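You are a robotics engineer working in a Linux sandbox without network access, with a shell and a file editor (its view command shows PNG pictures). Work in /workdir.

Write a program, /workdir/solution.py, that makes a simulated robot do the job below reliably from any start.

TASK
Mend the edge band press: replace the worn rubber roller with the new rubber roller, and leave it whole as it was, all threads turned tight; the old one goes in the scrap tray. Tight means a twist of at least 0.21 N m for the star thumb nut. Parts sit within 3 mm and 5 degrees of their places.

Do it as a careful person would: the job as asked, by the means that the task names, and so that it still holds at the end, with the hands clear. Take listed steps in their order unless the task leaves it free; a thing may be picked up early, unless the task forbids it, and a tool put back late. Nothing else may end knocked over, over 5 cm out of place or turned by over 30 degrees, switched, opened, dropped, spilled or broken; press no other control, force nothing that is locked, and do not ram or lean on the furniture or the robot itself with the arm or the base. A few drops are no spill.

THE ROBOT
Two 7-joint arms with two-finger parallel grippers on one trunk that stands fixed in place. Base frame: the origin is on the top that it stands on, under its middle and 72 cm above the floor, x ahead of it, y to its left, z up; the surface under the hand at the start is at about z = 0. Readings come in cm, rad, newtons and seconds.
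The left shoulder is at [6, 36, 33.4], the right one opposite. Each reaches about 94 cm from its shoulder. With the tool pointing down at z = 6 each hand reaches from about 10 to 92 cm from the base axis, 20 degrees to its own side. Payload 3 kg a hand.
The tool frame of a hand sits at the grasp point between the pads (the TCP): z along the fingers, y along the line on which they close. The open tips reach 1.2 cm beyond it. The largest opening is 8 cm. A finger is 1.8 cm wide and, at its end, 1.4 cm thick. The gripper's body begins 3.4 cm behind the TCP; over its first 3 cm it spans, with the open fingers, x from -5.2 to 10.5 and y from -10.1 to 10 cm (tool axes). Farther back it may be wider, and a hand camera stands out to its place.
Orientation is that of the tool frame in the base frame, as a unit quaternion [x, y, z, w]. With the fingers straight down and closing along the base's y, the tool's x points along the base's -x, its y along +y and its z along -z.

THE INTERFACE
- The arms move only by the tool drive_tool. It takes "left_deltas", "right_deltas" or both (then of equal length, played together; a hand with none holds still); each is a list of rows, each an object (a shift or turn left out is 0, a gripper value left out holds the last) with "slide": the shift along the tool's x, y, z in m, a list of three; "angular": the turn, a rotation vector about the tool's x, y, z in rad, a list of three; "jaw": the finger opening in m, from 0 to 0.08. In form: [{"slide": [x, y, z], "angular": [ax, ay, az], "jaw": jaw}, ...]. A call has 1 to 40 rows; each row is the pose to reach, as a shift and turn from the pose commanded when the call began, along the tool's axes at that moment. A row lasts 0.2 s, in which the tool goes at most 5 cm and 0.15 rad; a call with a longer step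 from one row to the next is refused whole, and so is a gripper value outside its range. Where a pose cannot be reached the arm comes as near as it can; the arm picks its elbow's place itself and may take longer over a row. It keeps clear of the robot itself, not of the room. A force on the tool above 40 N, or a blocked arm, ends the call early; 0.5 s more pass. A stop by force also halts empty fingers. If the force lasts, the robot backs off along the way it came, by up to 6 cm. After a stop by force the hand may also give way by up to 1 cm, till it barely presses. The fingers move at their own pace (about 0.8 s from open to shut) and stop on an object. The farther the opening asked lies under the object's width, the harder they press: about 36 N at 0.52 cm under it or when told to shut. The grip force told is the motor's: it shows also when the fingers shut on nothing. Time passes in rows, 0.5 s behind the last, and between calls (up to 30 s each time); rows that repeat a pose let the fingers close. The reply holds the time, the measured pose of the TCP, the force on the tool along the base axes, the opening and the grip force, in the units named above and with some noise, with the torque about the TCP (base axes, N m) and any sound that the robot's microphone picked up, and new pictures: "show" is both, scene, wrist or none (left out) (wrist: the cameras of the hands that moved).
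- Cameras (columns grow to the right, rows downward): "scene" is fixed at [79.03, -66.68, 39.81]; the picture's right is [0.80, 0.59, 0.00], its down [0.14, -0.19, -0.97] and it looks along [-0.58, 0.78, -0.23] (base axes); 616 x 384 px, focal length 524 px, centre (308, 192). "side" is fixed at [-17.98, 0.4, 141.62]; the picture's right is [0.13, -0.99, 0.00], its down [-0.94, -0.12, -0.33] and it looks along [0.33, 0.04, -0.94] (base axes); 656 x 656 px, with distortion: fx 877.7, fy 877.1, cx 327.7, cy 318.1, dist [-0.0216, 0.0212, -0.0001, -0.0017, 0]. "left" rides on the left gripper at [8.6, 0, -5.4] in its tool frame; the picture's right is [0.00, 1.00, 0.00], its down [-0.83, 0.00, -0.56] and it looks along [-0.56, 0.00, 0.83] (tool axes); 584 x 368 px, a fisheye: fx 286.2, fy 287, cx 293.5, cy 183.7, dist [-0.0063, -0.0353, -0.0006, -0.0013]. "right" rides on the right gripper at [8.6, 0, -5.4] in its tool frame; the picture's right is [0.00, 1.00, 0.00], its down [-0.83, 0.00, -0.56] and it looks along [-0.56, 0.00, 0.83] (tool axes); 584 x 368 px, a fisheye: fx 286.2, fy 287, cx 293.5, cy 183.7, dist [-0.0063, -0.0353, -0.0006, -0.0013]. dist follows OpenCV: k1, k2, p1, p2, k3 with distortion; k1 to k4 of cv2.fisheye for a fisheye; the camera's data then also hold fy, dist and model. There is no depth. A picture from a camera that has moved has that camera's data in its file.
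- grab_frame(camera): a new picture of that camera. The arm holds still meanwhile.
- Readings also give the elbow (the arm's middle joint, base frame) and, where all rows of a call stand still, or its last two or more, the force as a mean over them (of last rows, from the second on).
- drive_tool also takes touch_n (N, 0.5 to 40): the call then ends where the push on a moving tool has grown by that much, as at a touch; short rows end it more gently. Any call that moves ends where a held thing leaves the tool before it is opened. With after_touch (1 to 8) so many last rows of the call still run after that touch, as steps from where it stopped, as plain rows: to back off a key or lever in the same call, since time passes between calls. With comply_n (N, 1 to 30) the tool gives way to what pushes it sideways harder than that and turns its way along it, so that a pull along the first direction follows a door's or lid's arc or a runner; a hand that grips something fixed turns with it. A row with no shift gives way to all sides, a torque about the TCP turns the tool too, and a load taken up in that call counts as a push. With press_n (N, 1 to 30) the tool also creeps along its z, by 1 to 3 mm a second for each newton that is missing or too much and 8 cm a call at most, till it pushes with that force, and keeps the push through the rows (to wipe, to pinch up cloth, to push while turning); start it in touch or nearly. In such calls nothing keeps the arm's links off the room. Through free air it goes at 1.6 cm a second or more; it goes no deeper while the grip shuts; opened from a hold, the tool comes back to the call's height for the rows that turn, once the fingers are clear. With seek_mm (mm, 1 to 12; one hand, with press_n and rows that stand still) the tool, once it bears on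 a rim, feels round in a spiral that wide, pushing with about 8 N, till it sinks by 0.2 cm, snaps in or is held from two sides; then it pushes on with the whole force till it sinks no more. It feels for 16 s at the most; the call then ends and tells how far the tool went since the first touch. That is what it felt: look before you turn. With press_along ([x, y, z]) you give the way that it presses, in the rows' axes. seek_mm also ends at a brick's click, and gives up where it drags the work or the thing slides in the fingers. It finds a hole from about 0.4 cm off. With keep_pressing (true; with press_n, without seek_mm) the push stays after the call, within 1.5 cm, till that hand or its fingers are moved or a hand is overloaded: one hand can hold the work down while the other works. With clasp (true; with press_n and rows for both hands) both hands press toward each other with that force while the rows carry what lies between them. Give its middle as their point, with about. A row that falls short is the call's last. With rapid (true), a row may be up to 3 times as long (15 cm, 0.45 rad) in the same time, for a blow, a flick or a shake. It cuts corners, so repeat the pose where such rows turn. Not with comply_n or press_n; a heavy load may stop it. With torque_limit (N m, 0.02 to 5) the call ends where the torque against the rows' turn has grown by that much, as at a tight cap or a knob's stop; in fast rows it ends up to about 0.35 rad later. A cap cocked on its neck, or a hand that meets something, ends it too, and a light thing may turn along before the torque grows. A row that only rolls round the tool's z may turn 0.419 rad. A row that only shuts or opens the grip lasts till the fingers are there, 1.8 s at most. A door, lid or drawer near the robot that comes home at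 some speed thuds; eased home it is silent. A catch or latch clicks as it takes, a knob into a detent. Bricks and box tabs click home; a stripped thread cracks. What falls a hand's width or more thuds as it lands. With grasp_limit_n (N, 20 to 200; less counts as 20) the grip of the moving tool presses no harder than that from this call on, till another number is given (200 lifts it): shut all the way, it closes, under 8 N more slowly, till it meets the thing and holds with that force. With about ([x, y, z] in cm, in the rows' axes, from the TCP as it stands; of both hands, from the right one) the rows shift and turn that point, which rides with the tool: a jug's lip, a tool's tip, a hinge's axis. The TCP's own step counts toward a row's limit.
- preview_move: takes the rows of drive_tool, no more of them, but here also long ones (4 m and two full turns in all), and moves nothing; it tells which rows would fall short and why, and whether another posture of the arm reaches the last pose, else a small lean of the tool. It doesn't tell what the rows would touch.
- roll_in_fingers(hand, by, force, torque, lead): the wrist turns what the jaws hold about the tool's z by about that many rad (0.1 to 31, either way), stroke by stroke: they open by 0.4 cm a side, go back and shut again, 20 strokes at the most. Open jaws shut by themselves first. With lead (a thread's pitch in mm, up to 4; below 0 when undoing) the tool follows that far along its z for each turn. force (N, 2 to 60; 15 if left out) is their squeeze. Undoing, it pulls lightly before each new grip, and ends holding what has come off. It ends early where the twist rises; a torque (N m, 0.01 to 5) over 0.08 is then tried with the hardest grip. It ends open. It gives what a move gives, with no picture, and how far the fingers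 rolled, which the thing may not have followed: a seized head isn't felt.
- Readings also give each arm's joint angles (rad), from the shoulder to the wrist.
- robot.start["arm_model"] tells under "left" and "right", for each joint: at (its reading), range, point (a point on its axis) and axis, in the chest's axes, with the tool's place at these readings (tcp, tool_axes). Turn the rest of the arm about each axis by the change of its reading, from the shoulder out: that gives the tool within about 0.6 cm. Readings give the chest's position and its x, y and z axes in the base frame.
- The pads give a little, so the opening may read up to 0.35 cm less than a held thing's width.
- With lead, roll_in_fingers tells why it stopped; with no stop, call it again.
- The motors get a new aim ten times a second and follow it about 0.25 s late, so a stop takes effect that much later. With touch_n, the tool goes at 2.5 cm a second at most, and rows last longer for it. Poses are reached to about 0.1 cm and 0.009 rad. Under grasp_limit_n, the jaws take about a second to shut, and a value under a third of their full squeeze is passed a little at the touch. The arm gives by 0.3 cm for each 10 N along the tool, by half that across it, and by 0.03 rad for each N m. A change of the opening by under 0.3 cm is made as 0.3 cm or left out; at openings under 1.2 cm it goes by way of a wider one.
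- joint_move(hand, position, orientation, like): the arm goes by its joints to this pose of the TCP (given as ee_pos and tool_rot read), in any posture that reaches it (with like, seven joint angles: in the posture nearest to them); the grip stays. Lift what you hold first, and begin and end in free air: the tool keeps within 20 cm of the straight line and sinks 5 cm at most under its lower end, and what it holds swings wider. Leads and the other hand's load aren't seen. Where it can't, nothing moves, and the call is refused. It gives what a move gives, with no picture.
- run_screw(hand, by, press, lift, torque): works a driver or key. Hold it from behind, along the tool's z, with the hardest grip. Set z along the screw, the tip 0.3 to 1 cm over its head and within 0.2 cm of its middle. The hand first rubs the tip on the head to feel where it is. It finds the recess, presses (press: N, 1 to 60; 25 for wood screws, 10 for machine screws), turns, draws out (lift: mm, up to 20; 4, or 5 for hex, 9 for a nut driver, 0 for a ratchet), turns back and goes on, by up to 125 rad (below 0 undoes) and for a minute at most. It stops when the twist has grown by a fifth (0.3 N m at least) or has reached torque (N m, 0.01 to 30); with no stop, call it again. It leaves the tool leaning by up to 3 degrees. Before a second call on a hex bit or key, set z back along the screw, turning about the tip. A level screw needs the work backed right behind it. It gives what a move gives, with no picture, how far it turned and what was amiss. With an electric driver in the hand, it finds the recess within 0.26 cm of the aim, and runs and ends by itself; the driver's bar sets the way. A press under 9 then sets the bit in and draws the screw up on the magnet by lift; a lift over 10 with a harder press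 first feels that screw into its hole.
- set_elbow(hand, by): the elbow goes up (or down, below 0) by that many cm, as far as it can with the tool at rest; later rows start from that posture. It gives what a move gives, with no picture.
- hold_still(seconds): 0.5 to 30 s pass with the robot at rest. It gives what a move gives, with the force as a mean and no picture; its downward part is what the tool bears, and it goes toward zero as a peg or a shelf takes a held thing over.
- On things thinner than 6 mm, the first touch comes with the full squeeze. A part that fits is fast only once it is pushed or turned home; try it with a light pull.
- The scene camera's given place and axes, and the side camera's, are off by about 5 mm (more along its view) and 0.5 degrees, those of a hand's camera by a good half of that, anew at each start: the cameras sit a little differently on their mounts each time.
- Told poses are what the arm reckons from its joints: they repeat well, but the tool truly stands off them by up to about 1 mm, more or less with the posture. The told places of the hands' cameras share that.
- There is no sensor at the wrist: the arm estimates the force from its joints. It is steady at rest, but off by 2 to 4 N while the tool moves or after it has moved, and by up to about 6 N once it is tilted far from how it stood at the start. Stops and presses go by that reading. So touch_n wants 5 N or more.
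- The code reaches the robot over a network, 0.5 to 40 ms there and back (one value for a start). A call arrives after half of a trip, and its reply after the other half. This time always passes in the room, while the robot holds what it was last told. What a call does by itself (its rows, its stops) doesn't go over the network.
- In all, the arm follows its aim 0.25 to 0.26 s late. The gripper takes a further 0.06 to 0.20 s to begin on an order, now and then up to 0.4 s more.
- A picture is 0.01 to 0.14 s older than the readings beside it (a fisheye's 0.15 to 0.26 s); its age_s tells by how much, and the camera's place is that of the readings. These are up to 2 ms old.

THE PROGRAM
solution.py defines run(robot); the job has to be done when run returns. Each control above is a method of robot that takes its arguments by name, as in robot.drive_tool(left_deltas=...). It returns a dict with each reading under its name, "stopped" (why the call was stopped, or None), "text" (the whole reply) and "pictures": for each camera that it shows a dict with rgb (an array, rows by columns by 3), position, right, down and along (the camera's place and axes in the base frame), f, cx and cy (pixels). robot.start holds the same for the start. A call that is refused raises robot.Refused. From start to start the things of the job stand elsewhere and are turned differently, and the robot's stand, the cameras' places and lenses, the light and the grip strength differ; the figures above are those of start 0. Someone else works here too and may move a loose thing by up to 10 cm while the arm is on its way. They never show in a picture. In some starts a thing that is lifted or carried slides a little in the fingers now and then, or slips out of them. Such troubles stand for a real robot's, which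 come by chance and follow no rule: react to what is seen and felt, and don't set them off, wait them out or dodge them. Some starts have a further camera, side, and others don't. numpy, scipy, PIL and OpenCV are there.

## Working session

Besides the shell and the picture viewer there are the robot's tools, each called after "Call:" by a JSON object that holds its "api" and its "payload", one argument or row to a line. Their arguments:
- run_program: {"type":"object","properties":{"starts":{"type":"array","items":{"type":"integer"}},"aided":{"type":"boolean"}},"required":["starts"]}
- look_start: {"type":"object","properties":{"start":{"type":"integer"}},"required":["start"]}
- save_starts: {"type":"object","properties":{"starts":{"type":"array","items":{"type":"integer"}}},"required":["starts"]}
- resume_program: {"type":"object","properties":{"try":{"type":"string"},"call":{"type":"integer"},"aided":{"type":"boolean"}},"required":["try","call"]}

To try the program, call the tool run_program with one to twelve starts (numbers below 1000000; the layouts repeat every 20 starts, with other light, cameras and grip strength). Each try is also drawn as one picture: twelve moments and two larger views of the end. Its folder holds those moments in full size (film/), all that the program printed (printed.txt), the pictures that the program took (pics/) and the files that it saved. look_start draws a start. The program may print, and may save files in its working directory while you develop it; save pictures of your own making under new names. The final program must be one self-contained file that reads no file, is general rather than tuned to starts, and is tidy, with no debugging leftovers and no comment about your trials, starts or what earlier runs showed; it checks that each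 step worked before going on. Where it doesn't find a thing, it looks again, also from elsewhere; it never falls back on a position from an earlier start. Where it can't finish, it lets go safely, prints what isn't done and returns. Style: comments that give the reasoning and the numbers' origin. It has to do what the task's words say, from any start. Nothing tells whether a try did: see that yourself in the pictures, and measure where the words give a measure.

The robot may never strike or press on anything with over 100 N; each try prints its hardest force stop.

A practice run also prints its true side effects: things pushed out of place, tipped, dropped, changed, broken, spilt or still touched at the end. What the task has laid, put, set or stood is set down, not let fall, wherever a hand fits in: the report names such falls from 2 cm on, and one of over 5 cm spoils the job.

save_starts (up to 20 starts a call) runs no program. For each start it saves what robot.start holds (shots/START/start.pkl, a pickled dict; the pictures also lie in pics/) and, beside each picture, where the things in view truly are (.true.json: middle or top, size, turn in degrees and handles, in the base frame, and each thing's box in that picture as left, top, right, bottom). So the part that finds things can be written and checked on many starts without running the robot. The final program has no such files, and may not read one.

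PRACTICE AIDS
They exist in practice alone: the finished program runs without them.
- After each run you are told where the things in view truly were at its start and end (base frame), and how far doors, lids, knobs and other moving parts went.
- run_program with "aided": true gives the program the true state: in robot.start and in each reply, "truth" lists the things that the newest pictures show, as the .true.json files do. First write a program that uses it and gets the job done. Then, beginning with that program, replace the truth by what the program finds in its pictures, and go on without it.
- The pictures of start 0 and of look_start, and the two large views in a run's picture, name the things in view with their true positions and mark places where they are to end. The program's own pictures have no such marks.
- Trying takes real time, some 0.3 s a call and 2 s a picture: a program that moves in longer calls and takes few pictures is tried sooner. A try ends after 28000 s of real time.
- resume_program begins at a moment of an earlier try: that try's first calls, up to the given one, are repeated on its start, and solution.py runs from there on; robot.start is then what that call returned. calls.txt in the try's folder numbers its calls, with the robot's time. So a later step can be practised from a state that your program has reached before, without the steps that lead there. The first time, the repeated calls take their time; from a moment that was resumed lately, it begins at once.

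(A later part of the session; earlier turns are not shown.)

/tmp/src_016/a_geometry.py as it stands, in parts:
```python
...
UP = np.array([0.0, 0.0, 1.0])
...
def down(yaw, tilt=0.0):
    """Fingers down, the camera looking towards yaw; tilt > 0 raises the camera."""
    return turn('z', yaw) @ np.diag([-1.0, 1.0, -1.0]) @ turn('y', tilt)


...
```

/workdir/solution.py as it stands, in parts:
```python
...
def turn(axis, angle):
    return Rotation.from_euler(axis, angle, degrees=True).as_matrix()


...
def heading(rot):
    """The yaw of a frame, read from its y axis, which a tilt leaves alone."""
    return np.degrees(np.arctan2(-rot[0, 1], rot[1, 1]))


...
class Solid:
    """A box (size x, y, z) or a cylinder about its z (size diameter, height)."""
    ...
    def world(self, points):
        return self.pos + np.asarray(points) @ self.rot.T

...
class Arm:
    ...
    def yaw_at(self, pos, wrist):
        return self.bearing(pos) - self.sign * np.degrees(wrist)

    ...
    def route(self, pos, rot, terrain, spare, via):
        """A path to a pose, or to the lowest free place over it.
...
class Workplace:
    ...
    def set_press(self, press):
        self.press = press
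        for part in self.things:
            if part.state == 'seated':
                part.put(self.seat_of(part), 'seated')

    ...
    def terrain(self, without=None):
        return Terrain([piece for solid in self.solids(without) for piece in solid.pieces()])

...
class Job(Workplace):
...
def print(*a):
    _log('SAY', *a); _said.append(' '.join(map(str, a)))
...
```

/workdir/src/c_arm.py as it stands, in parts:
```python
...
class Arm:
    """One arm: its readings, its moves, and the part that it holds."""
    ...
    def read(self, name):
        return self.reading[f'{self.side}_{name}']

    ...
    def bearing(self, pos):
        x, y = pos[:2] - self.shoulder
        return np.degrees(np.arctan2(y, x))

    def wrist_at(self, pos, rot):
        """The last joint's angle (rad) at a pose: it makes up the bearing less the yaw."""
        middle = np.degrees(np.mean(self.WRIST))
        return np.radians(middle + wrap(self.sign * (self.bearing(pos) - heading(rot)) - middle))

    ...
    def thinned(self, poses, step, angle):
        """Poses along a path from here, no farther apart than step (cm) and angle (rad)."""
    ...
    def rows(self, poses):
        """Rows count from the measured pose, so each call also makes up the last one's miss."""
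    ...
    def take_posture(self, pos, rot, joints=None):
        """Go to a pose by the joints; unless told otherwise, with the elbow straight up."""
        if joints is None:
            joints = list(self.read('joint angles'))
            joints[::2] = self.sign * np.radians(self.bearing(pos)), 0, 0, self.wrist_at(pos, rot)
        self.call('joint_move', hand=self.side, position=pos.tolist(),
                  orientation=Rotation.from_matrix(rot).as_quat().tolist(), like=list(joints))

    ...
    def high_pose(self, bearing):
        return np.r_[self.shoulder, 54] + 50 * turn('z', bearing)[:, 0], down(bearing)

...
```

Call:
{"api": "run_program", "payload": {
  "starts": [2,7,8,10,11,23,26,29,39,24,25,32],
  "aided": true
}}

```text
start 2: the program ran to its end; ended at 1062 s after 545 calls; force stops 0; side effects: none; picture: runs/017_start2/film.png
truly, at the start (base frame, cm): steel roller middle [27.9, 18.0, 6.8], turned -90.0 degrees; steel roller middle [27.9, 8.0, 6.8], turned -90.0 degrees; new rubber roller middle [19.8, -5.6, 3.8], turned -106.0 degrees; brass collar middle [27.9, 13.0, 8.8], turned -90.0 degrees; roller yoke middle [27.9, 13.0, 9.8], turned -90.0 degrees; spacer sleeve middle [27.9, 22.8, 11.1], turned -90.0 degrees; spacer sleeve middle [27.9, 3.2, 11.1], turned -90.0 degrees; finger guard middle [27.9, 13.0, 12.3], turned -90.0 degrees; star thumb nut middle [27.9, 22.8, 13.6], turned -90.0 degrees; star thumb nut middle [27.9, 3.2, 13.6], turned -90.0 degrees; worn rubber roller middle [27.9, 13.0, 6.2], turned -90.0 degrees; scrap top [28.9, -19.0, 2.2], turned -90.0 degrees; hinge leaflet middle [64.4, -9.5, 13.3], turned -90.0 degrees; lid middle [81.0, 11.0, 23.6], turned 70.0 degrees; white spirit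 bottle middle [81.0, 11.0, 12.2], turned 70.0 degrees; press leaflet middle [64.4, 35.5, 13.3], turned -90.0 degrees
truly, at the end (base frame, cm): steel roller middle [27.9, 18.0, 6.8], turned -90.0 degrees; steel roller middle [27.9, 8.0, 6.8], turned -90.0 degrees; new rubber roller middle [28.0, 13.0, 6.2], turned -125.0 degrees; brass collar middle [28.0, 13.0, 8.8], turned -85.0 degrees; roller yoke middle [28.0, 13.0, 9.8], turned -90.0 degrees; spacer sleeve middle [27.9, 22.7, 11.1], turned -50.0 degrees; spacer sleeve middle [27.9, 3.2, 11.1], turned -71.0 degrees; finger guard middle [28.0, 13.0, 12.3], turned -90.0 degrees; star thumb nut middle [27.9, 22.8, 13.6], turned -176.0 degrees; star thumb nut middle [27.9, 3.2, 13.6], turned -112.0 degrees; worn rubber roller middle [29.1, -19.3, 4.2], turned -80.0 degrees; scrap top [29.0, -19.1, 2.2], turned -90.0 degrees
1 messages; last: The press is mended, and the worn roller is in the scrap tray.

start 7: the program ran to its end; ended at 1140 s after 604 calls; force stops 0; side effects: none; picture: runs/017_start7/film.png
truly, at the start (base frame, cm): steel roller middle [27.9, 8.0, 6.8], turned -90.0 degrees; steel roller middle [27.9, -2.0, 6.8], turned -90.0 degrees; new rubber roller middle [15.2, -18.4, 2.2], turned 94.0 degrees; brass collar middle [27.9, 3.0, 8.8], turned -90.0 degrees; roller yoke middle [27.9, 3.0, 9.8], turned -90.0 degrees; spacer sleeve middle [27.9, -6.8, 11.1], turned -90.0 degrees; finger guard middle [27.9, 3.0, 12.3], turned -90.0 degrees; star thumb nut middle [27.9, 12.8, 13.6], turned -90.0 degrees; star thumb nut middle [27.9, -6.8, 13.6], turned -90.0 degrees; worn rubber roller middle [27.9, 3.0, 6.2], turned -90.0 degrees; scrap top [29.9, -21.3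, 2.2], turned 6.0 degrees; press leaflet middle [64.4, 25.5, 13.3], turned -90.0 degrees; lid middle [81.0, 1.0, 23.6], turned 70.0 degrees; hinge leaflet middle [64.4, -19.5, 13.3], turned -90.0 degrees; scrap tray middle [29.9, -21.3, 3.6], turned 6.0 degrees; white spirit bottle middle [81.0, 1.0, 12.2], turned 70.0 degrees
truly, at the end (base frame, cm): steel roller middle [27.8, 8.0, 6.8], turned -90.0 degrees; steel roller middle [27.8, -2.0, 6.8], turned -90.0 degrees; new rubber roller middle [27.9, 3.0, 6.2], turned -125.0 degrees; brass collar middle [27.8, 3.1, 8.8], turned -74.0 degrees; roller yoke middle [27.8, 3.0, 9.8], turned -90.0 degrees; spacer sleeve middle [27.8, -6.8, 11.1], turned -54.0 degrees; finger guard middle [27.8, 3.0, 12.3], turned -90.0 degrees; star thumb nut middle [27.8, 12.8, 13.6], turned -129.0 degrees; star thumb nut middle [27.9, -6.8, 13.6], turned 60.0 degrees; worn rubber roller middle [29.8, -21.7, 4.2], turned -95.0 degrees; scrap top [29.9, -21.4, 2.2], turned 6.0 degrees
1 messages; last: The press is mended, and the worn roller is in the scrap tray.

start 8: the program ran to its end; ended at 1080 s after 560 calls; force stops 0; side effects: none; picture: runs/017_start8/film.png
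truly, at the start (base frame, cm): steel roller middle [27.9, 18.0, 6.8], turned -90.0 degrees; steel roller middle [27.9, 8.0, 6.8], turned -90.0 degrees; new rubber roller middle [26.1, -8.3, 3.8], turned -45.0 degrees; brass collar middle [27.9, 13.0, 8.8], turned -90.0 degrees; roller yoke middle [27.9, 13.0, 9.8], turned -90.0 degrees; spacer sleeve middle [27.9, 22.8, 11.1], turned -90.0 degrees; spacer sleeve middle [27.9, 3.2, 11.1], turned -90.0 degrees; finger guard middle [27.9, 13.0, 12.3], turned -90.0 degrees; star thumb nut middle [27.9, 22.8, 13.6], turned -90.0 degrees; star thumb nut middle [27.9, 3.2, 13.6], turned -90.0 degrees; worn rubber roller middle [27.9, 13.0, 6.2], turned -90.0 degrees; scrap top [28.9, -19.0, 2.2], turned -90.0 degrees; press leaflet middle [64.4, 35.5, 13.3], turned -90.0 degrees; hinge leaflet middle [64.4, -9.5, 13.3], turned -90.0 degrees; lid middle [81.0, 11.0, 23.6], turned 70.0 degrees; press job board middle [36.9, 13.0, 1.9], turned -90.0 degrees
truly, at the end (base frame, cm): steel roller middle [27.8, 18.0, 6.8], turned -90.0 degrees; steel roller middle [27.8, 8.0, 6.8], turned -90.0 degrees; new rubber roller middle [27.8, 13.0, 6.2], turned -45.0 degrees; brass collar middle [27.8, 13.0, 8.8], turned -89.0 degrees; roller yoke middle [27.7, 13.0, 9.8], turned -90.0 degrees; spacer sleeve middle [27.9, 22.8, 11.1], turned -42.0 degrees; spacer sleeve middle [27.7, 3.2, 11.1], turned -90.0 degrees; finger guard middle [27.7, 12.9, 12.3], turned -90.0 degrees; star thumb nut middle [27.8, 22.8, 13.6], turned 119.0 degrees; star thumb nut middle [27.8, 3.2, 13.6], turned -103.0 degrees; worn rubber roller middle [29.2, -19.0, 4.2], turned -81.0 degrees; scrap top [28.9, -19.0, 2.2], turned -90.0 degrees
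1 messages; last: The press is mended, and the worn roller is in the scrap tray.

start 10: the program ran to its end; ended at 1134 s after 622 calls; force stops 0; side effects: none; picture: runs/017_start10/film.png
truly, at the start (base frame, cm): steel roller middle [27.9, 18.0, 6.8], turned -90.0 degrees; steel roller middle [27.9, 8.0, 6.8], turned -90.0 degrees; new rubber roller middle [22.8, -9.0, 3.8], turned -108.0 degrees; brass collar middle [27.9, 13.0, 8.8], turned -90.0 degrees; roller yoke middle [27.9, 13.0, 9.8], turned -90.0 degrees; finger guard middle [27.9, 13.0, 12.3], turned -90.0 degrees; star thumb nut middle [27.9, 22.8, 13.6], turned -90.0 degrees; star thumb nut middle [27.9, 3.2, 13.6], turned -90.0 degrees; worn rubber roller middle [27.9, 13.0, 6.2], turned -90.0 degrees; scrap top [28.9, -19.0, 2.2], turned -90.0 degrees; hinge leaflet middle [64.4, -9.5, 13.3], turned -90.0 degrees; press leaflet middle [64.4, 35.5, 13.3], turned -90.0 degrees; lid middle [81.0, 11.0, 23.6], turned 70.0 degrees; press job board middle [36.9, 13.0, 1.9], turned -90.0 degrees; scrap tray middle [28.9, -19.0, 3.6], turned -90.0 degrees; press base middle [27.4, 13.0, 7.8], turned -90.0 degrees
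truly, at the end (base frame, cm): steel roller middle [27.9, 18.0, 6.8], turned -90.0 degrees; steel roller middle [27.9, 8.0, 6.8], turned -90.0 degrees; new rubber roller middle [28.0, 13.0, 6.2], turned -88.0 degrees; brass collar middle [28.0, 13.0, 8.8], turned -84.0 degrees; roller yoke middle [28.0, 13.0, 9.8], turned -90.0 degrees; spacer sleeve middle [27.9, 3.2, 11.1], turned 0.0 degrees; finger guard middle [28.0, 13.0, 12.3], turned -90.0 degrees; star thumb nut middle [27.9, 22.8, 13.6], turned -49.0 degrees; star thumb nut middle [27.9, 3.2, 13.6], turned -8.0 degrees; worn rubber roller middle [29.2, -19.2, 4.2], turned -100.0 degrees; scrap top [28.9, -19.0, 2.2], turned -90.0 degrees
4 messages; last: The press is mended, and the worn roller is in the scrap tray.

start 11: the program ran to its end; ended at 1088 s after 572 calls; force stops 1, the hardest at 40 N; side effects: none; picture: runs/017_start11/film.png
truly, at the start (base frame, cm): steel roller middle [27.9, 18.0, 6.8], turned -90.0 degrees; steel roller middle [27.9, 8.0, 6.8], turned -90.0 degrees; new rubber roller middle [29.9, -4.7, 3.8], turned -95.0 degrees; brass collar middle [27.9, 13.0, 8.8], turned -90.0 degrees; roller yoke middle [27.9, 13.0, 9.8], turned -90.0 degrees; spacer sleeve middle [27.9, 22.8, 11.1], turned -90.0 degrees; spacer sleeve middle [27.9, 3.2, 11.1], turned -90.0 degrees; finger guard middle [27.9, 13.0, 12.3], turned -90.0 degrees; star thumb nut middle [27.9, 22.8, 13.6], turned -90.0 degrees; star thumb nut middle [27.9, 3.2, 13.6], turned -90.0 degrees; worn rubber roller middle [27.9, 13.0, 6.2], turned -90.0 degrees; scrap top [28.9, -19.0, 2.2], turned -90.0 degrees; press leaflet middle [64.4, 35.5, 13.3], turned -90.0 degrees; hinge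 leaflet middle [64.4, -9.5, 13.3], turned -90.0 degrees; lid middle [81.0, 11.0, 23.6], turned 70.0 degrees; press job board middle [36.9, 13.0, 1.9], turned -90.0 degrees
truly, at the end (base frame, cm): steel roller middle [27.9, 18.0, 6.8], turned -90.0 degrees; steel roller middle [27.9, 8.0, 6.8], turned -90.0 degrees; new rubber roller middle [27.9, 13.0, 6.2], turned -81.0 degrees; brass collar middle [27.9, 13.0, 8.8], turned -83.0 degrees; roller yoke middle [27.9, 13.0, 9.8], turned -90.0 degrees; spacer sleeve middle [27.9, 22.8, 11.1], turned -11.0 degrees; spacer sleeve middle [27.9, 3.2, 11.1], turned 0.0 degrees; finger guard middle [27.8, 13.0, 12.3], turned -90.0 degrees; star thumb nut middle [27.9, 22.8, 13.6], turned 17.0 degrees; star thumb nut middle [27.9, 3.2, 13.6], turned 12.0 degrees; worn rubber roller middle [28.8, -19.0, 4.2], turned -80.0 degrees; scrap top [28.9, -19.0, 2.2], turned -90.0 degrees
2 messages; last: The press is mended, and the worn roller is in the scrap tray.

start 23: the program ran to its end; ended at 1035 s after 537 calls; force stops 0; side effects: none; picture: runs/017_start23/film.png
truly, at the start (base frame, cm): steel roller middle [22.9, 23.0, 6.8], turned -90.0 degrees; steel roller middle [22.9, 13.0, 6.8], turned -90.0 degrees; new rubber roller middle [22.9, -3.7, 3.8], turned 96.0 degrees; brass collar middle [22.9, 18.0, 8.8], turned -90.0 degrees; roller yoke middle [22.9, 18.0, 9.8], turned -90.0 degrees; spacer sleeve middle [22.9, 27.8, 11.1], turned -90.0 degrees; spacer sleeve middle [22.9, 8.2, 11.1], turned -90.0 degrees; finger guard middle [22.9, 18.0, 12.3], turned -90.0 degrees; star thumb nut middle [22.9, 27.8, 13.6], turned -90.0 degrees; star thumb nut middle [22.9, 8.2, 13.6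], turned -90.0 degrees; worn rubber roller middle [22.9, 18.0, 6.2], turned -90.0 degrees; scrap top [23.9, -14.0, 2.2], turned -90.0 degrees; lid middle [76.0, 16.0, 23.6], turned 70.0 degrees; hinge leaflet middle [59.4, -4.5, 13.3], turned -90.0 degrees; white spirit bottle middle [76.0, 16.0, 12.2], turned 70.0 degrees; press leaflet middle [59.4, 40.5, 13.3], turned -90.0 degrees
truly, at the end (base frame, cm): steel roller middle [22.9, 23.0, 6.8], turned -90.0 degrees; steel roller middle [22.9, 13.0, 6.8], turned -90.0 degrees; new rubber roller middle [22.9, 18.0, 6.2], turned 76.0 degrees; brass collar middle [22.9, 18.0, 8.8], turned -90.0 degrees; roller yoke middle [23.0, 18.0, 9.8], turned -90.0 degrees; spacer sleeve middle [22.9, 27.8, 11.1], turned -79.0 degrees; spacer sleeve middle [22.9, 8.2, 11.1], turned -44.0 degrees; finger guard middle [23.0, 18.0, 12.3], turned -90.0 degrees; star thumb nut middle [22.9, 27.8, 13.6], turned -63.0 degrees; star thumb nut middle [22.9, 8.2, 13.6], turned -123.0 degrees; worn rubber roller middle [24.1, -14.3, 4.2], turned -80.0 degrees; scrap top [23.9, -14.1, 2.2], turned -90.0 degrees; lid middle [76.0, 16.0, 23.6], turned 70.0 degrees
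1 messages; last: The press is mended, and the worn roller is in the scrap tray.

start 26: the program ran to its end; ended at 173 s after 151 calls; force stops 0; side effects: none; picture: runs/017_start26/film.png
truly, at the start (base frame, cm): steel roller middle [22.9, 23.0, 6.8], turned -90.0 degrees; steel roller middle [22.9, 13.0, 6.8], turned -90.0 degrees; new rubber roller middle [15.1, 1.4, 3.8], turned 167.0 degrees; brass collar middle [22.9, 18.0, 8.8], turned -90.0 degrees; roller yoke middle [22.9, 18.0, 9.8], turned -90.0 degrees; spacer sleeve middle [22.9, 8.2, 11.1], turned -90.0 degrees; finger guard middle [22.9, 18.0, 12.3], turned -90.0 degrees; star thumb nut middle [22.9, 27.8, 13.6], turned -90.0 degrees; star thumb nut middle [22.9, 8.2, 13.6], turned -90.0 degrees; worn rubber roller middle [22.9, 18.0, 6.2], turned -90.0 degrees; scrap top [27.2, -7.4, 2.2], turned 51.0 degrees; lid middle [76.0, 16.0, 23.6], turned 70.0 degrees; hinge leaflet middle [59.4, -4.5, 13.3], turned -90.0 degrees; press leaflet middle [59.4, 40.5, 13.3], turned -90.0 degrees; white spirit bottle middle [76.0, 16.0, 12.2], turned 70.0 degrees; press job board middle [31.9, 18.0, 1.9], turned -90.0 degrees
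truly, at the end (base frame, cm): steel roller middle [22.9, 23.0, 6.8], turned -90.0 degrees; steel roller middle [22.9, 13.0, 6.8], turned -90.0 degrees; new rubber roller middle [15.1, 1.4, 3.8], turned 167.0 degrees; brass collar middle [22.9, 18.0, 8.8], turned -90.0 degrees; roller yoke middle [22.9, 18.0, 9.8], turned -90.0 degrees; spacer sleeve middle [22.9, 8.2, 11.1], turned -90.0 degrees; finger guard middle [22.9, 18.0, 12.3], turned -90.0 degrees; star thumb nut middle [22.9, 27.8, 13.6], turned -90.0 degrees; star thumb nut middle [33.8, 0.0, 2.9], turned 122.0 degrees; worn rubber roller middle [22.9, 18.0, 6.2], turned -90.0 degrees; scrap top [27.2, -7.4, 2.2], turned 51.0 degrees; lid middle [76.0, 16.0, 23.6], turned 70.0 degrees
11 messages; last: Stopped, as a step failed 10 times.  Not done: star nut taken off, finger guard taken off, spacer sleeve taken off, spacer sleeve taken off, yoke take

start 29: the program ran to its end; ended at 174 s after 151 calls; force stops 0; side effects: none; picture: runs/017_start29/film.png
truly, at the start (base frame, cm): steel roller middle [22.9, 23.0, 6.8], turned -90.0 degrees; steel roller middle [22.9, 13.0, 6.8], turned -90.0 degrees; new rubber roller middle [27.5, -2.9, 3.8], turned -19.0 degrees; brass collar middle [22.9, 18.0, 8.8], turned -90.0 degrees; roller yoke middle [22.9, 18.0, 9.8], turned -90.0 degrees; spacer sleeve middle [22.9, 27.8, 11.1], turned -90.0 degrees; spacer sleeve middle [22.9, 8.2, 11.1], turned -90.0 degrees; finger guard middle [22.9, 18.0, 12.3], turned -90.0 degrees; star thumb nut middle [22.9, 27.8, 13.6], turned -90.0 degrees; star thumb nut middle [22.9, 8.2, 13.6], turned -90.0 degrees; worn rubber roller middle [22.9, 18.0, 6.2], turned -90.0 degrees;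 scrap top [23.9, -14.0, 2.2], turned -90.0 degrees; hinge leaflet middle [59.4, -4.5, 13.3], turned -90.0 degrees; lid middle [76.0, 16.0, 23.6], turned 70.0 degrees; press leaflet middle [59.4, 40.5, 13.3], turned -90.0 degrees; white spirit bottle middle [76.0, 16.0, 12.2], turned 70.0 degrees
truly, at the end (base frame, cm): steel roller middle [22.9, 23.0, 6.8], turned -90.0 degrees; steel roller middle [22.9, 13.0, 6.8], turned -90.0 degrees; new rubber roller middle [27.5, -2.9, 3.8], turned -19.0 degrees; brass collar middle [22.9, 18.0, 8.8], turned -90.0 degrees; roller yoke middle [22.9, 18.0, 9.8], turned -90.0 degrees; spacer sleeve middle [22.9, 27.8, 11.1], turned -90.0 degrees; spacer sleeve middle [22.9, 8.2, 11.1], turned -90.0 degrees; finger guard middle [22.9, 18.0, 12.3], turned -90.0 degrees; star thumb nut middle [22.9, 27.8, 13.6], turned -90.0 degrees; star thumb nut middle [32.9, 0.0, 2.9], turned 97.0 degrees; worn rubber roller middle [22.9, 18.0, 6.2], turned -90.0 degrees; scrap top [23.9, -14.0, 2.2], turned -90.0 degrees; lid middle [76.0, 16.0, 23.6], turned 70.0 degrees
11 messages; last: Stopped, as a step failed 10 times.  Not done: star nut taken off, finger guard taken off, spacer sleeve taken off, spacer sleeve taken off, yoke take

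start 39: the program ran to its end; ended at 1129 s after 597 calls; force stops 2, the hardest at 40 N; side effects: none; picture: runs/017_start39/film.png
truly, at the start (base frame, cm): steel roller middle [27.9, 18.0, 6.8], turned -90.0 degrees; steel roller middle [27.9, 8.0, 6.8], turned -90.0 degrees; new rubber roller middle [15.9, -12.2, 2.1], turned -92.0 degrees; brass collar middle [27.9, 13.0, 8.8], turned -90.0 degrees; roller yoke middle [27.9, 13.0, 9.8], turned -90.0 degrees; spacer sleeve middle [27.9, 3.2, 11.1], turned -90.0 degrees; finger guard middle [27.9, 13.0, 12.3], turned -90.0 degrees; star thumb nut middle [27.9, 22.8, 13.6], turned -90.0 degrees; star thumb nut middle [27.9, 3.2, 13.6], turned -90.0 degrees; worn rubber roller middle [27.9, 13.0, 6.2], turned -90.0 degrees; scrap top [28.9, -19.0, 2.2], turned -90.0 degrees; press leaflet middle [64.4, 35.5, 13.3], turned -90.0 degrees; hinge leaflet middle [64.4, -9.5, 13.3], turned -90.0 degrees; lid middle [81.0, 11.0, 23.6], turned 70.0 degrees; press job board middle [36.9, 13.0, 1.9], turned -90.0 degrees; scrap tray middle [28.9, -19.0, 3.6], turned -90.0 degrees
truly, at the end (base frame, cm): steel roller middle [27.9, 18.0, 6.8], turned -90.0 degrees; steel roller middle [27.9, 8.0, 6.8], turned -90.0 degrees; new rubber roller middle [27.9, 13.0, 6.2], turned -56.0 degrees; brass collar middle [27.9, 13.0, 8.8], turned -90.0 degrees; roller yoke middle [27.9, 13.0, 9.8], turned -90.0 degrees; spacer sleeve middle [27.9, 3.2, 11.1], turned -80.0 degrees; finger guard middle [27.9, 13.1, 12.3], turned -90.0 degrees; star thumb nut middle [27.9, 22.8, 13.6], turned -29.0 degrees; star thumb nut middle [27.9, 3.2, 13.6], turned -95.0 degrees; worn rubber roller middle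 [29.7, -19.0, 4.2], turned -80.0 degrees; scrap top [28.9, -19.0, 2.2], turned -90.0 degrees
1 messages; last: The press is mended, and the worn roller is in the scrap tray.

start 24: the program ran to its end; ended at 1042 s after 543 calls; force stops 0; side effects: none; picture: runs/017_start24/film.png
truly, at the start (base frame, cm): steel roller middle [27.9, 13.0, 6.8], turned -90.0 degrees; steel roller middle [27.9, 3.0, 6.8], turned -90.0 degrees; new rubber roller middle [32.5, -12.5, 3.8], turned -171.0 degrees; brass collar middle [27.9, 8.0, 8.8], turned -90.0 degrees; roller yoke middle [27.9, 8.0, 9.8], turned -90.0 degrees; finger guard middle [27.9, 8.0, 12.3], turned -90.0 degrees; star thumb nut middle [27.9, 17.8, 13.6], turned -90.0 degrees; star thumb nut middle [27.9, -1.8, 13.6], turned -90.0 degrees; worn rubber roller middle [27.9, 8.0, 6.2], turned -90.0 degrees; scrap top [28.9, -24.0, 2.2], turned -90.0 degrees; lid middle [81.0, 6.0, 23.6], turned 70.0 degrees; press leaflet middle [64.4, 30.5, 13.3], turned -90.0 degrees; hinge leaflet middle [64.4, -14.5, 13.3], turned -90.0 degrees; white spirit bottle middle [81.0, 6.0, 12.2], turned 70.0 degrees
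truly, at the end (base frame, cm): steel roller middle [27.9, 13.0, 6.8], turned -90.0 degrees; steel roller middle [27.9, 3.0, 6.8], turned -90.0 degrees; new rubber roller middle [27.9, 8.0, 6.2], turned 169.0 degrees; brass collar middle [27.9, 8.1, 8.8], turned -75.0 degrees; roller yoke middle [27.9, 8.1, 9.8], turned -90.0 degrees; spacer sleeve middle [27.8, -1.8, 11.1], turned -51.0 degrees; finger guard middle [27.9, 8.1, 12.3], turned -91.0 degrees; star thumb nut middle [27.9, 17.8, 13.6], turned -70.0 degrees; star thumb nut middle [27.8, -1.8, 13.6], turned -104.0 degrees; worn rubber roller middle [29.2, -23.8, 4.2], turned -90.0 degrees; scrap top [28.9, -24.0, 2.2], turned -90.0 degrees
1 messages; last: The press is mended, and the worn roller is in the scrap tray.

start 25: the program ran to its end; ended at 1184 s after 649 calls; force stops 0; side effects: none; picture: runs/017_start25/film.png
truly, at the start (base frame, cm): steel roller middle [27.9, 18.0, 6.8], turned -90.0 degrees; steel roller middle [27.9, 8.0, 6.8], turned -90.0 degrees; new rubber roller middle [20.7, -8.2, 3.8], turned -132.0 degrees; brass collar middle [27.9, 13.0, 8.8], turned -90.0 degrees; roller yoke middle [27.9, 13.0, 9.8], turned -90.0 degrees; spacer sleeve middle [27.9, 3.2, 11.1], turned -90.0 degrees; finger guard middle [27.9, 13.0, 12.3], turned -90.0 degrees; star thumb nut middle [27.9, 22.8, 13.6], turned -90.0 degrees; star thumb nut middle [27.9, 3.2, 13.6], turned -90.0 degrees; worn rubber roller middle [27.9, 13.0, 6.2], turned -90.0 degrees; scrap top [28.9, -19.0, 2.2], turned -90.0 degrees; lid middle [81.0, 11.0, 23.6], turned 70.0 degrees; hinge leaflet middle [64.4, -9.5, 13.3], turned -90.0 degrees; press leaflet middle [64.4, 35.5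, 13.3], turned -90.0 degrees; white spirit bottle middle [81.0, 11.0, 12.2], turned 70.0 degrees
truly, at the end (base frame, cm): steel roller middle [28.0, 18.0, 6.8], turned -90.0 degrees; steel roller middle [27.9, 8.0, 6.8], turned -90.0 degrees; new rubber roller middle [28.0, 13.0, 6.2], turned -152.0 degrees; brass collar middle [28.0, 13.0, 8.8], turned -19.0 degrees; roller yoke middle [28.0, 12.9, 9.8], turned -90.0 degrees; spacer sleeve middle [27.9, 3.2, 11.1], turned -90.0 degrees; finger guard middle [28.0, 13.0, 12.3], turned -90.0 degrees; star thumb nut middle [28.0, 22.8, 13.6], turned -130.0 degrees; star thumb nut middle [27.9, 3.2, 13.6], turned -109.0 degrees; worn rubber roller middle [29.0, -18.9, 4.2], turned -91.0 degrees; scrap top [28.9, -19.0, 2.2], turned -90.0 degrees
2 messages; last: The press is mended, and the worn roller is in the scrap tray.

start 32: the program ran to its end; ended at 1094 s after 571 calls; force stops 0; side effects: none; picture: runs/017_start32/film.png
truly, at the start (base frame, cm): steel roller middle [27.9, 18.0, 6.8], turned -90.0 degrees; steel roller middle [27.9, 8.0, 6.8], turned -90.0 degrees; new rubber roller middle [33.3, -4.7, 3.8], turned 143.0 degrees; brass collar middle [27.9, 13.0, 8.8], turned -90.0 degrees; roller yoke middle [27.9, 13.0, 9.8], turned -90.0 degrees; spacer sleeve middle [27.9, 22.8, 11.1], turned -90.0 degrees; spacer sleeve middle [27.9, 3.2, 11.1], turned -90.0 degrees; finger guard middle [27.9, 13.0, 12.3], turned -90.0 degrees; star thumb nut middle [27.9, 22.8, 13.6], turned -90.0 degrees; star thumb nut middle [27.9, 3.2, 13.6], turned -90.0 degrees; worn rubber roller middle [27.9, 13.0, 6.2], turned -90.0 degrees; scrap top [28.9, -19.0, 2.2], turned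 -90.0 degrees; press leaflet middle [64.4, 35.5, 13.3], turned -90.0 degrees; hinge leaflet middle [64.4, -9.5, 13.3], turned -90.0 degrees; press job board middle [36.9, 13.0, 1.9], turned -90.0 degrees; press base middle [27.4, 13.0, 7.8], turned -90.0 degrees
truly, at the end (base frame, cm): steel roller middle [27.9, 18.0, 6.8], turned -90.0 degrees; steel roller middle [27.9, 8.0, 6.8], turned -90.0 degrees; new rubber roller middle [27.9, 13.0, 6.2], turned 163.0 degrees; brass collar middle [27.9, 13.0, 8.8], turned 96.0 degrees; roller yoke middle [28.0, 13.0, 9.8], turned -90.0 degrees; spacer sleeve middle [27.9, 22.8, 11.1], turned -41.0 degrees; spacer sleeve middle [27.9, 3.2, 11.1], turned -110.0 degrees; finger guard middle [28.0, 13.1, 12.3], turned -90.0 degrees; star thumb nut middle [27.9, 22.8, 13.6], turned -128.0 degrees; star thumb nut middle [27.9, 3.2, 13.6], turned 9.0 degrees; worn rubber roller middle [29.0, -19.1, 4.2], turned -80.0 degrees; scrap top [28.9, -19.0, 2.2], turned -90.0 degrees
2 messages; last: The press is mended, and the worn roller is in the scrap tray.
```

```bash
cd /workdir; grep -hE "^SAY" runs/017_start*/log.txt | cut -c1-110 | sort | uniq -c; n=$(grep -n "^STEP" runs/017_start29/log.txt | tail -1 | cut -d: -f1); sed -n "$((n-4)),+22p" runs/017_start29/log.txt | cut -c1-200; grep -h PRESS runs/017_start{23,26,29}/log.txt | head -20 | cut -c1-100
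```

```text
      2 SAY Stopped, as a step failed 10 times.  Not done: star nut taken off, finger guard taken off, spacer sleeve t
     10 SAY The press is mended, and the worn roller is in the scrap tray.
      1 SAY Trying again, as the finger guard slipped out of the fingers.
      1 SAY Trying again, as the fingers did not close on the star nut as they should.
      1 SAY Trying again, as the new roller slipped out of the fingers.
     20 SAY Trying again, as the right hand cannot get at the star nut.
      1 SAY Trying again, as the star nut slipped out of the fingers.
      1 SAY Trying again, as the worn roller sticks.
      1 SAY Trying again, as the yoke slipped out of the fingers.
65 pic right
INHAND release star nut [ 0.02 -0.05 -0.06] tilt 0
66 t133 drive r 2  [32.94, -0.04, 3.45] yaw -160.08 z(0.002 0.000) F [-0.9, 0.1, 0.4] gap 4.75 q [0.209, -1.969] el [26, -27, 58]  
67 t134 drive r 4  [32.91, 0.03, 6.64] yaw -160.08 z(0.002 0.000) F [-1.5, -0.2, -0.4] gap 4.75 q [0.11, -2.063] el [23, -29, 60]  
STEP 67 t134 take_off star nut
69 t141 drive r 29  [31.92, 8.06, 35.96] yaw 0.05 z(-0.425 -0.004) F [0.2, -0.1, -0.2] gap 4.75 q [0.302, 0.836] el [12, -29, 65]  
71 pic right
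72 t143 drive r 2  [31.92, 8.06, 35.95] yaw 0.19 z(-0.425 -0.006) F [0.6, 0.1, -0.1] gap 4.46 q [0.302, 0.834] el [12, -29, 65]  
73 preview row 6: the arm would meet the other arm; short by 1.5 cm and 0.0 rad; another posture of the arm reaches the l
74 preview row 9: the arm would meet the other arm; short by 4.8 cm and 0.0 rad; another posture of the arm reaches the l
75 preview row 6: the arm would meet the other arm; short by 0.9 cm and 0.0 rad; another posture of the arm reaches the l
76 preview row 8: the arm would meet the other arm; short by 2.2 cm and 0.0 rad; another posture of the arm reaches the l
SAY Trying again, as the right hand cannot get at the star nut.
78 t144 drive r 2  [31.81, 8.07, 36.08] yaw -0.27 z(-0.416 0.005) F [-0.3, -0.5, 0.0] gap 4.46 q [0.3, 0.836] el [12, -29, 65]  
80 pic right
81 preview row 6: the arm would meet the other arm; short by 2.8 cm and 0.0 rad; another posture of the arm reaches the l
82 preview row 7: the arm would meet the other arm; short by 1.0 cm and 0.0 rad; another posture of the arm reaches the l
83 preview row 6: the arm would meet the other arm; short by 1.1 cm and 0.0 rad; another posture of the arm reaches the l
84 preview row 8: the arm would meet the other arm; short by 3.6 cm and 0.0 rad; another posture of the arm reaches the l
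SAY Trying again, as the right hand cannot get at the star nut.
86 t147 drive r 2  [31.9, 7.96, 35.95] yaw 0.17 z(-0.424 0.003) F [-0.9, -0.6, 0.5] gap 4.46 q [0.298, 0.824] el [12, -29, 65]  
88 pic right
89 preview row 6: the arm would meet the other arm; short by 4.2 cm and 0.0 rad; another posture of the arm reaches the l
PRESS [22.909 17.559] 0.448 [0. 0. 0.] [0. 0. 0.]
PRESS [22.975 18.016] 0.04 [ 0.15  0.03 -0.57] [ 0.42 -0.15 -0.2 ]
PRESS [22.991 18.042] 0.053 [ 0.15  0.03 -0.57] [ 0.42 -0.15 -0.2 ]
PRESS [22.999 18.043] 0.079 [ 0.15  0.03 -0.57] [ 0.42 -0.15 -0.2 ]
PRESS [23.017 18.043] 0.092 [ 0.15  0.03 -0.57] [ 0.42 -0.15 -0.2 ]
PRESS [22.992 18.047] 0.102 [ 0.15  0.03 -0.57] [ 0.42 -0.15 -0.2 ]
PRESS [23.017 18.045] 0.078 [ 0.15  0.03 -0.57] [ 0.42 -0.15 -0.2 ]
PRESS [23.002 18.046] 0.071 [ 0.15  0.03 -0.57] [ 0.42 -0.15 -0.2 ]
PRESS [23.006 18.053] 0.085 [ 0.15  0.03 -0.57] [ 0.42 -0.15 -0.2 ]
PRESS [23.018 18.048] 0.095 [ 0.15  0.03 -0.57] [ 0.42 -0.15 -0.2 ]
PRESS [22.742 17.71 ] 0.449 [0. 0. 0.] [0. 0. 0.]
PRESS [22.796 18.006] 0.122 [ 0.07 -0.02 -0.14] [ 0.61 -0.43 -0.15]
PRESS [22.983 17.708] 0.412 [0. 0. 0.] [0. 0. 0.]
PRESS [22.851 18.004] 0.146 [ 0.13 -0.15 -0.34] [ 0.52 -0.2   0.05]
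```

```bash
cd /workdir; n=$(grep -n "^STEP" runs/017_start23/log.txt | sed -n 4p | cut -d: -f1); sed -n "$n,+26p" runs/017_start23/log.txt | cut -c1-170; grep -c preview runs/017_start23/log.txt; grep preview runs/017_start23/log.txt | cut -c1-130; cat dev/fk.py
```

```text
STEP 67 t136 take_off star nut
69 t142 drive r 29  [32.06, 8.08, 36.01] yaw -0.09 z(-0.424 -0.002) F [2.3, 0.0, -1.4] gap 4.68 q [0.349, 0.834] el [12, -29, 65]  
71 pic right
72 t144 drive r 2  [32.06, 8.08, 35.99] yaw -0.09 z(-0.424 -0.002) F [2.2, 0.0, -1.3] gap 4.41 q [0.349, 0.833] el [12, -29, 65]  
74 t147 drive r 11  [22.83, 27.81, 17.33] yaw -10.55 z(0.001 0.006) F [2.0, 0.7, 2.2] gap 4.41 q [0.904, 1.691] el [17, -15, 56]  
75 t149 drive r 6 T [23.08, 27.77, 14.87] yaw -10.67 z(-0.000 -0.004) F [1.6, 1.5, 2.1] gap 4.41 q [0.916, 1.698] el [18, -15, 55]  
76 t150 drive r 2 T [22.91, 27.83, 14.46] yaw -11.25 z(-0.000 -0.004) F [2.0, 1.9, 3.5] gap 4.41 q [0.922, 1.71] el [18, -14, 55]  
77 t151 drive r 2 T [22.92, 27.82, 14.23] yaw -10.55 z(0.001 0.006) F [0.8, 1.9, 1.7] gap 4.41 q [0.92, 1.703] el [18, -14, 55]  
78 t152 drive r 2  [22.91, 27.8, 14.24] yaw -10.67 z(0.001 0.006) F [1.1, 1.5, 1.2] gap 3.04 q [0.92, 1.705] el [18, -15, 55]  
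79 t157 drive r 17  [22.91, 27.74, 14.33] yaw -89.27 z(0.001 0.001) F [-2.8, -1.5, 5.4] gap 3.12 q [0.393, -2.85] el [30, -18, 47]  
80 t165 drive r 27  [22.96, 27.73, 14.39] yaw -69.32 z(-0.002 0.001) F [-0.2, -4.4, 2.0] gap 3.08 q [0.377, -3.187] el [30, -18, 46]  
81 t172 drive r 28  [22.93, 27.77, 14.47] yaw -68.56 z(-0.003 -0.001) F [-0.8, -4.2, 4.4] gap 3.08 q [0.379, -3.201] el [30, -18, 46]  
82 t180 drive r 28  [22.93, 27.74, 14.56] yaw -68.65 z(-0.002 0.001) F [-2.0, -4.0, 4.0] gap 3.04 q [0.374, -3.196] el [30, -18, 46]  
83 t187 drive r 28  [22.95, 27.7, 14.61] yaw -68.24 z(-0.005 0.003) F [-1.3, -3.9, 2.4] gap 3.04 q [0.374, -3.206] el [30, -18, 46]  
84 t195 drive r 28  [22.95, 27.72, 14.75] yaw -68.56 z(-0.001 0.003) F [-0.7, -2.6, 4.2] gap 3.04 q [0.374, -3.201] el [30, -18, 46]  
85 t202 drive r 28  [22.94, 27.71, 14.87] yaw -68.91 z(-0.001 -0.002) F [-1.0, -3.8, 2.3] gap 3.04 q [0.372, -3.196] el [30, -18, 46]  
86 t210 drive r 28  [22.97, 27.72, 14.95] yaw -68.65 z(0.000 0.000) F [-1.5, -4.6, 1.6] gap 3.04 q [0.374, -3.197] el [30, -18, 46]  
87 t217 drive r 28  [22.99, 27.75, 14.93] yaw -68.24 z(0.000 0.000) F [-0.3, -4.0, 2.7] gap 3.04 q [0.375, -3.208] el [30, -18, 46]  
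88 t219 drive r 7 T [23.01, 27.83, 15.83] yaw -68.65 z(0.001 0.002) F [-1.4, 0.0, -0.8] gap 3.04 q [0.372, -3.204] el [30, -18, 47]  
89 t220 drive r 2 T [23.02, 27.82, 16.43] yaw -68.65 z(0.001 0.002) F [0.6, -0.4, 0.8] gap 3.04 q [0.368, -3.208] el [30, -18, 47]  
91 t226 drive r 29  [37.3, -1.98, 4.3] yaw -170.02 z(-0.004 -0.002) F [1.8, 0.5, 2.5] gap 3.04 q [-0.291, -1.703] el [31, -37, 54]  
92 t228 drive r 5 T [37.3, -2.0, 3.42] yaw -170.02 z(-0.004 -0.002) F [1.8, -0.4, 2.2] gap 3.04 q [-0.269, -1.689] el [32, -36, 53] the force on the tool changed by as mu
93 pic right
INHAND release star nut [ 0.03  0.02 -0.1 ] tilt 0
94 t229 drive r 2  [37.3, -2.0, 3.42] yaw -170.02 z(-0.004 -0.002) F [1.7, -0.3, 1.9] gap 4.76 q [-0.269, -1.689] el [32, -36, 53]  
95 t231 drive r 4  [37.26, -2.09, 6.61] yaw -170.02 z(-0.002 -0.000) F [2.0, 0.2, -0.2] gap 4.76 q [-0.351, -1.749] el [30, -37, 55]  
STEP 95 t231 take_off finger guard
0
import pickle,numpy as np
from scipy.spatial.transform import Rotation as Ro
from scipy.optimize import least_squares
st=pickle.load(open('/workdir/shots/0/start.pkl','rb'))
def fk(side,q):
    m=st['arm_model'][side]; R=np.eye(3); t=np.zeros(3); pts=[]
    for a,p,ax,qq in zip(m['at'],m['point'],m['axis'],q):
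        p=np.array(p); r=Ro.from_rotvec(np.array(ax)/np.linalg.norm(ax)*(qq-a)).as_matrix()
        pts.append(R@p+t); t=R@(p-r@p)+t; R=R@r
    return R@m['tcp']+t+(0,0,33.38), R@np.array(m['tool_axes']).T, np.array(pts)+(0,0,33.38)
if __name__=='__main__':
  np.set_printoptions(precision=2,suppress=True)
  for side,s in (('right',1),('left',-1)):
    for pos in ((56,-36*s,54),(54,-36*s,52)):
      for q1 in (0.5,0.7):
        def f(x):
            p,R,_=fk(side,[q1,*x]); return np.r_[p-pos,50*Ro.from_matrix(np.diag([-1.,1,-1])@R).as_rotvec()]
        r=least_squares(f,[-0.2,-q1,1.7,0,1.6,0]); print(side,pos,q1,r.x,round(r.cost,4),fk(side,[q1,*r.x])[2][3])
```

```bash
cd /workdir; cat src/a_geometry.py src/b_vision.py src/c_arm.py > solution.py; cat >> solution.py <<'E'

import re
def run(robot):
    R, L = Arm(robot, 'right'), Arm(robot, 'left')
    nut = np.array([22.9, 27.8, 14.2]); d = np.array([-0.9, 0.44, 0])
    def margin(rot):
        poses = R.thinned([(nut - 3 * d + 3 * UP, rot), (nut - 3 * d, rot)], 6, 0.4)
        k = len(poses)
        poses += [(nut + s * d, rot) for s in np.arange(-2.75, 4.01, 0.25)]
        t = robot.preview_move(right_deltas=R.rows(poses))['text']
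        m = re.search(r'row (\d+)', t)
        return None if not m or 'short' not in t else -2.75 + 0.25 * (int(m.group(1)) - 1 - k)
    out = []
    for lq in (0.7, 0.4, 1.0):
        R.take_posture(np.array([34, 12, 26.]), down(-10))
        L.take_posture(*L.high_pose(0), (lq, -0.21, -lq * 0.87, 1.72, -0.12, 1.59, 0.1))
        print('left', np.round(L.read('joint angles'), 2))
        for sw in (0, 0.3, 0.6, -0.3):
            pos = np.array([30, 21, 20.]); rot = down(-10)
            q = list(R.read('joint angles')); q[::2] = np.radians(R.bearing(pos)) - sw, sw, -sw, R.wrist_at(pos, rot)
            try: R.take_posture(pos, rot, q)
            except Mishap as m: print(m); continue
            print(' sw', sw, np.round(R.read('joint angles'), 2), np.round(R.read('elbow')), [margin(down(y)) for y in (-10, 20, 50, 80)])
E
sed -n 70,74p runs/017_start26/calls.txt
```

```text
70 142.0 s hold_still
71 142.0 s grab_frame
72 143.3 s drive_tool
73 143.3 s preview_move
74 143.3 s preview_move
```

Call:
{"api": "resume_program", "payload": {
  "try": "017_start26",
  "call": 72
}}

```text
start 26: the program ran to its end; ended at 171 s after 66 calls; force stops 0; side effects: none; picture: runs/018_start26/film.png
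truly, at the start (base frame, cm): steel roller middle [22.9, 23.0, 6.8], turned -90.0 degrees; steel roller middle [22.9, 13.0, 6.8], turned -90.0 degrees; new rubber roller middle [15.1, 1.4, 3.8], turned 167.0 degrees; brass collar middle [22.9, 18.0, 8.8], turned -90.0 degrees; roller yoke middle [22.9, 18.0, 9.8], turned -90.0 degrees; spacer sleeve middle [22.9, 8.2, 11.1], turned -90.0 degrees; finger guard middle [22.9, 18.0, 12.3], turned -90.0 degrees; star thumb nut middle [22.9, 27.8, 13.6], turned -90.0 degrees; star thumb nut middle [22.9, 8.2, 13.6], turned -90.0 degrees; worn rubber roller middle [22.9, 18.0, 6.2], turned -90.0 degrees; scrap top [27.2, -7.4, 2.2], turned 51.0 degrees; lid middle [76.0, 16.0, 23.6], turned 70.0 degrees; hinge leaflet middle [59.4, -4.5, 13.3], turned -90.0 degrees; press leaflet middle [59.4, 40.5, 13.3], turned -90.0 degrees; white spirit bottle middle [76.0, 16.0, 12.2], turned 70.0 degrees; press job board middle [31.9, 18.0, 1.9], turned -90.0 degrees
truly, at the end (base frame, cm): steel roller middle [22.9, 23.0, 6.8], turned -90.0 degrees; steel roller middle [22.9, 13.0, 6.8], turned -90.0 degrees; new rubber roller middle [15.1, 1.4, 3.8], turned 167.0 degrees; brass collar middle [22.9, 18.0, 8.8], turned -90.0 degrees; roller yoke middle [22.9, 18.0, 9.8], turned -90.0 degrees; spacer sleeve middle [22.9, 8.2, 11.1], turned -90.0 degrees; finger guard middle [22.9, 18.0, 12.3], turned -90.0 degrees; star thumb nut middle [22.9, 27.8, 13.6], turned -90.0 degrees; star thumb nut middle [33.8, 0.0, 2.9], turned 122.0 degrees; worn rubber roller middle [22.9, 18.0, 6.2], turned -90.0 degrees; scrap top [27.2, -7.4, 2.2], turned 51.0 degrees; press base middle [22.4, 18.0, 7.8], turned -90.0 degrees; press job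 board middle [31.9, 18.0, 1.9], turned -90.0 degrees; scrap tray middle [27.2, -7.4, 3.6], turned 51.0 degrees; press leaflet middle [59.4, 40.5, 13.3], turned -90.0 degrees; hinge leaflet middle [59.4, -4.5, 13.3], turned -90.0 degrees
left [ 0.66 -0.2  -0.58  1.72 -0.11  1.59  0.09]
 sw 0 [ 1.22  0.36 -0.04  1.94  0.01  0.85  1.34] [ 13. -18.  60.] [2.5, None, 2.25, 2.5]
 sw 0.3 [ 0.84  0.38  0.36  1.93 -0.18  0.85  1.46] [ 17. -20.  60.] [2.5, None, 2.25, 2.5]
 sw 0.6 [ 0.57  0.44  0.65  1.93 -0.34  0.88  1.57] [ 20. -21.  59.] [2.5, None, 2.25, 2.5]
 sw -0.3 [ 1.45  0.38 -0.3   1.93  0.15  0.86  1.25] [ 11. -18.  60.] [2.25, None, 2.25, 2.5]
left [ 0.39 -0.18 -0.34  1.72 -0.06  1.58  0.05]
 sw 0 [ 1.2   0.36 -0.03  1.94  0.02  0.84  1.34] [ 13. -18.  60.] [2.5, None, 2.25, 2.5]
 sw 0.3 [ 0.83  0.38  0.37  1.94 -0.18  0.85  1.47] [ 17. -20.  60.] [2.5, None, 2.5, 2.5]
 sw 0.6 [ 0.58  0.45  0.65  1.92 -0.34  0.89  1.57] [ 20. -21.  59.] [2.5, None, 2.5, 2.5]
 sw -0.3 [ 1.45  0.38 -0.3   1.93  0.15  0.86  1.25] [ 11. -18.  60.] [2.5, None, 2.25, 2.5]
left [ 0.91 -0.25 -0.78  1.72 -0.18  1.6   0.14]
 sw 0 [ 1.19  0.36 -0.02  1.94  0.02  0.85  1.34] [ 13. -18.  60.] [2.25, 3.25, 1.75, 2.5]
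 sw 0.3 [ 0.83  0.39  0.36  1.93 -0.18  0.86  1.46] [ 17. -20.  60.] [2.0, 3.25, 1.75, 2.5]
 sw 0.6 [ 0.57  0.44  0.65  1.92 -0.34  0.89  1.57] [ 20. -21.  59.] [2.25, 3.5, 1.75, 2.5]
 sw -0.3 [ 1.46  0.38 -0.3   1.94  0.14  0.85  1.25] [ 11. -18.  60.] [2.0, 3.25, 1.75, 2.5]
```

```bash
cd /workdir; cat src/*.py > solution.py; cat >> solution.py <<'E'

def run(robot):
    job = Job(robot); R = job.right; job.left.parked = True; R.opening = 4.5
    for p in job.stack[1:]: p.state = 'seated'
    job.set_press(Solid((0, 0), (22.796, 18.006, 0), turn('z', 0.122)))
    nut = job.nuts[1]; pos = nut.world([0, 0, nut.grip - nut.half[2]]); terrain = job.terrain()
    print(np.round(R.read('joint angles'), 2), R.pos, pos)
    def pv(tag, path, step, ang):
        poses = R.thinned(path, step, ang); rows = R.rows(poses)[:40]
        t = robot.preview_move(right_deltas=rows)['text']
        print(tag, len(poses), t.split('(', 1)[-1][:200] if 'short' in t else 'ok')
        return poses
    for w in (1.5, 1.2, 0.8):
        rot = down(R.yaw_at(pos, w))
        path = [*R.route(pos, rot, terrain, 0, None), (pos, rot)]
        poses = pv(f'w{w} coarse', path, 6, 0.4)
        if w == 1.5: print([(np.round(p, 1).tolist(), round(heading(r))) for p, r in poses])
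        pv(f'w{w} fine', path, 1.0, 0.1)
        pv(f'w{w} via', [*R.route(pos, rot, terrain, 0, np.array([32, 20, 18.])), (pos, rot)], 6, 0.4)
E
```

```text
(no output)
```

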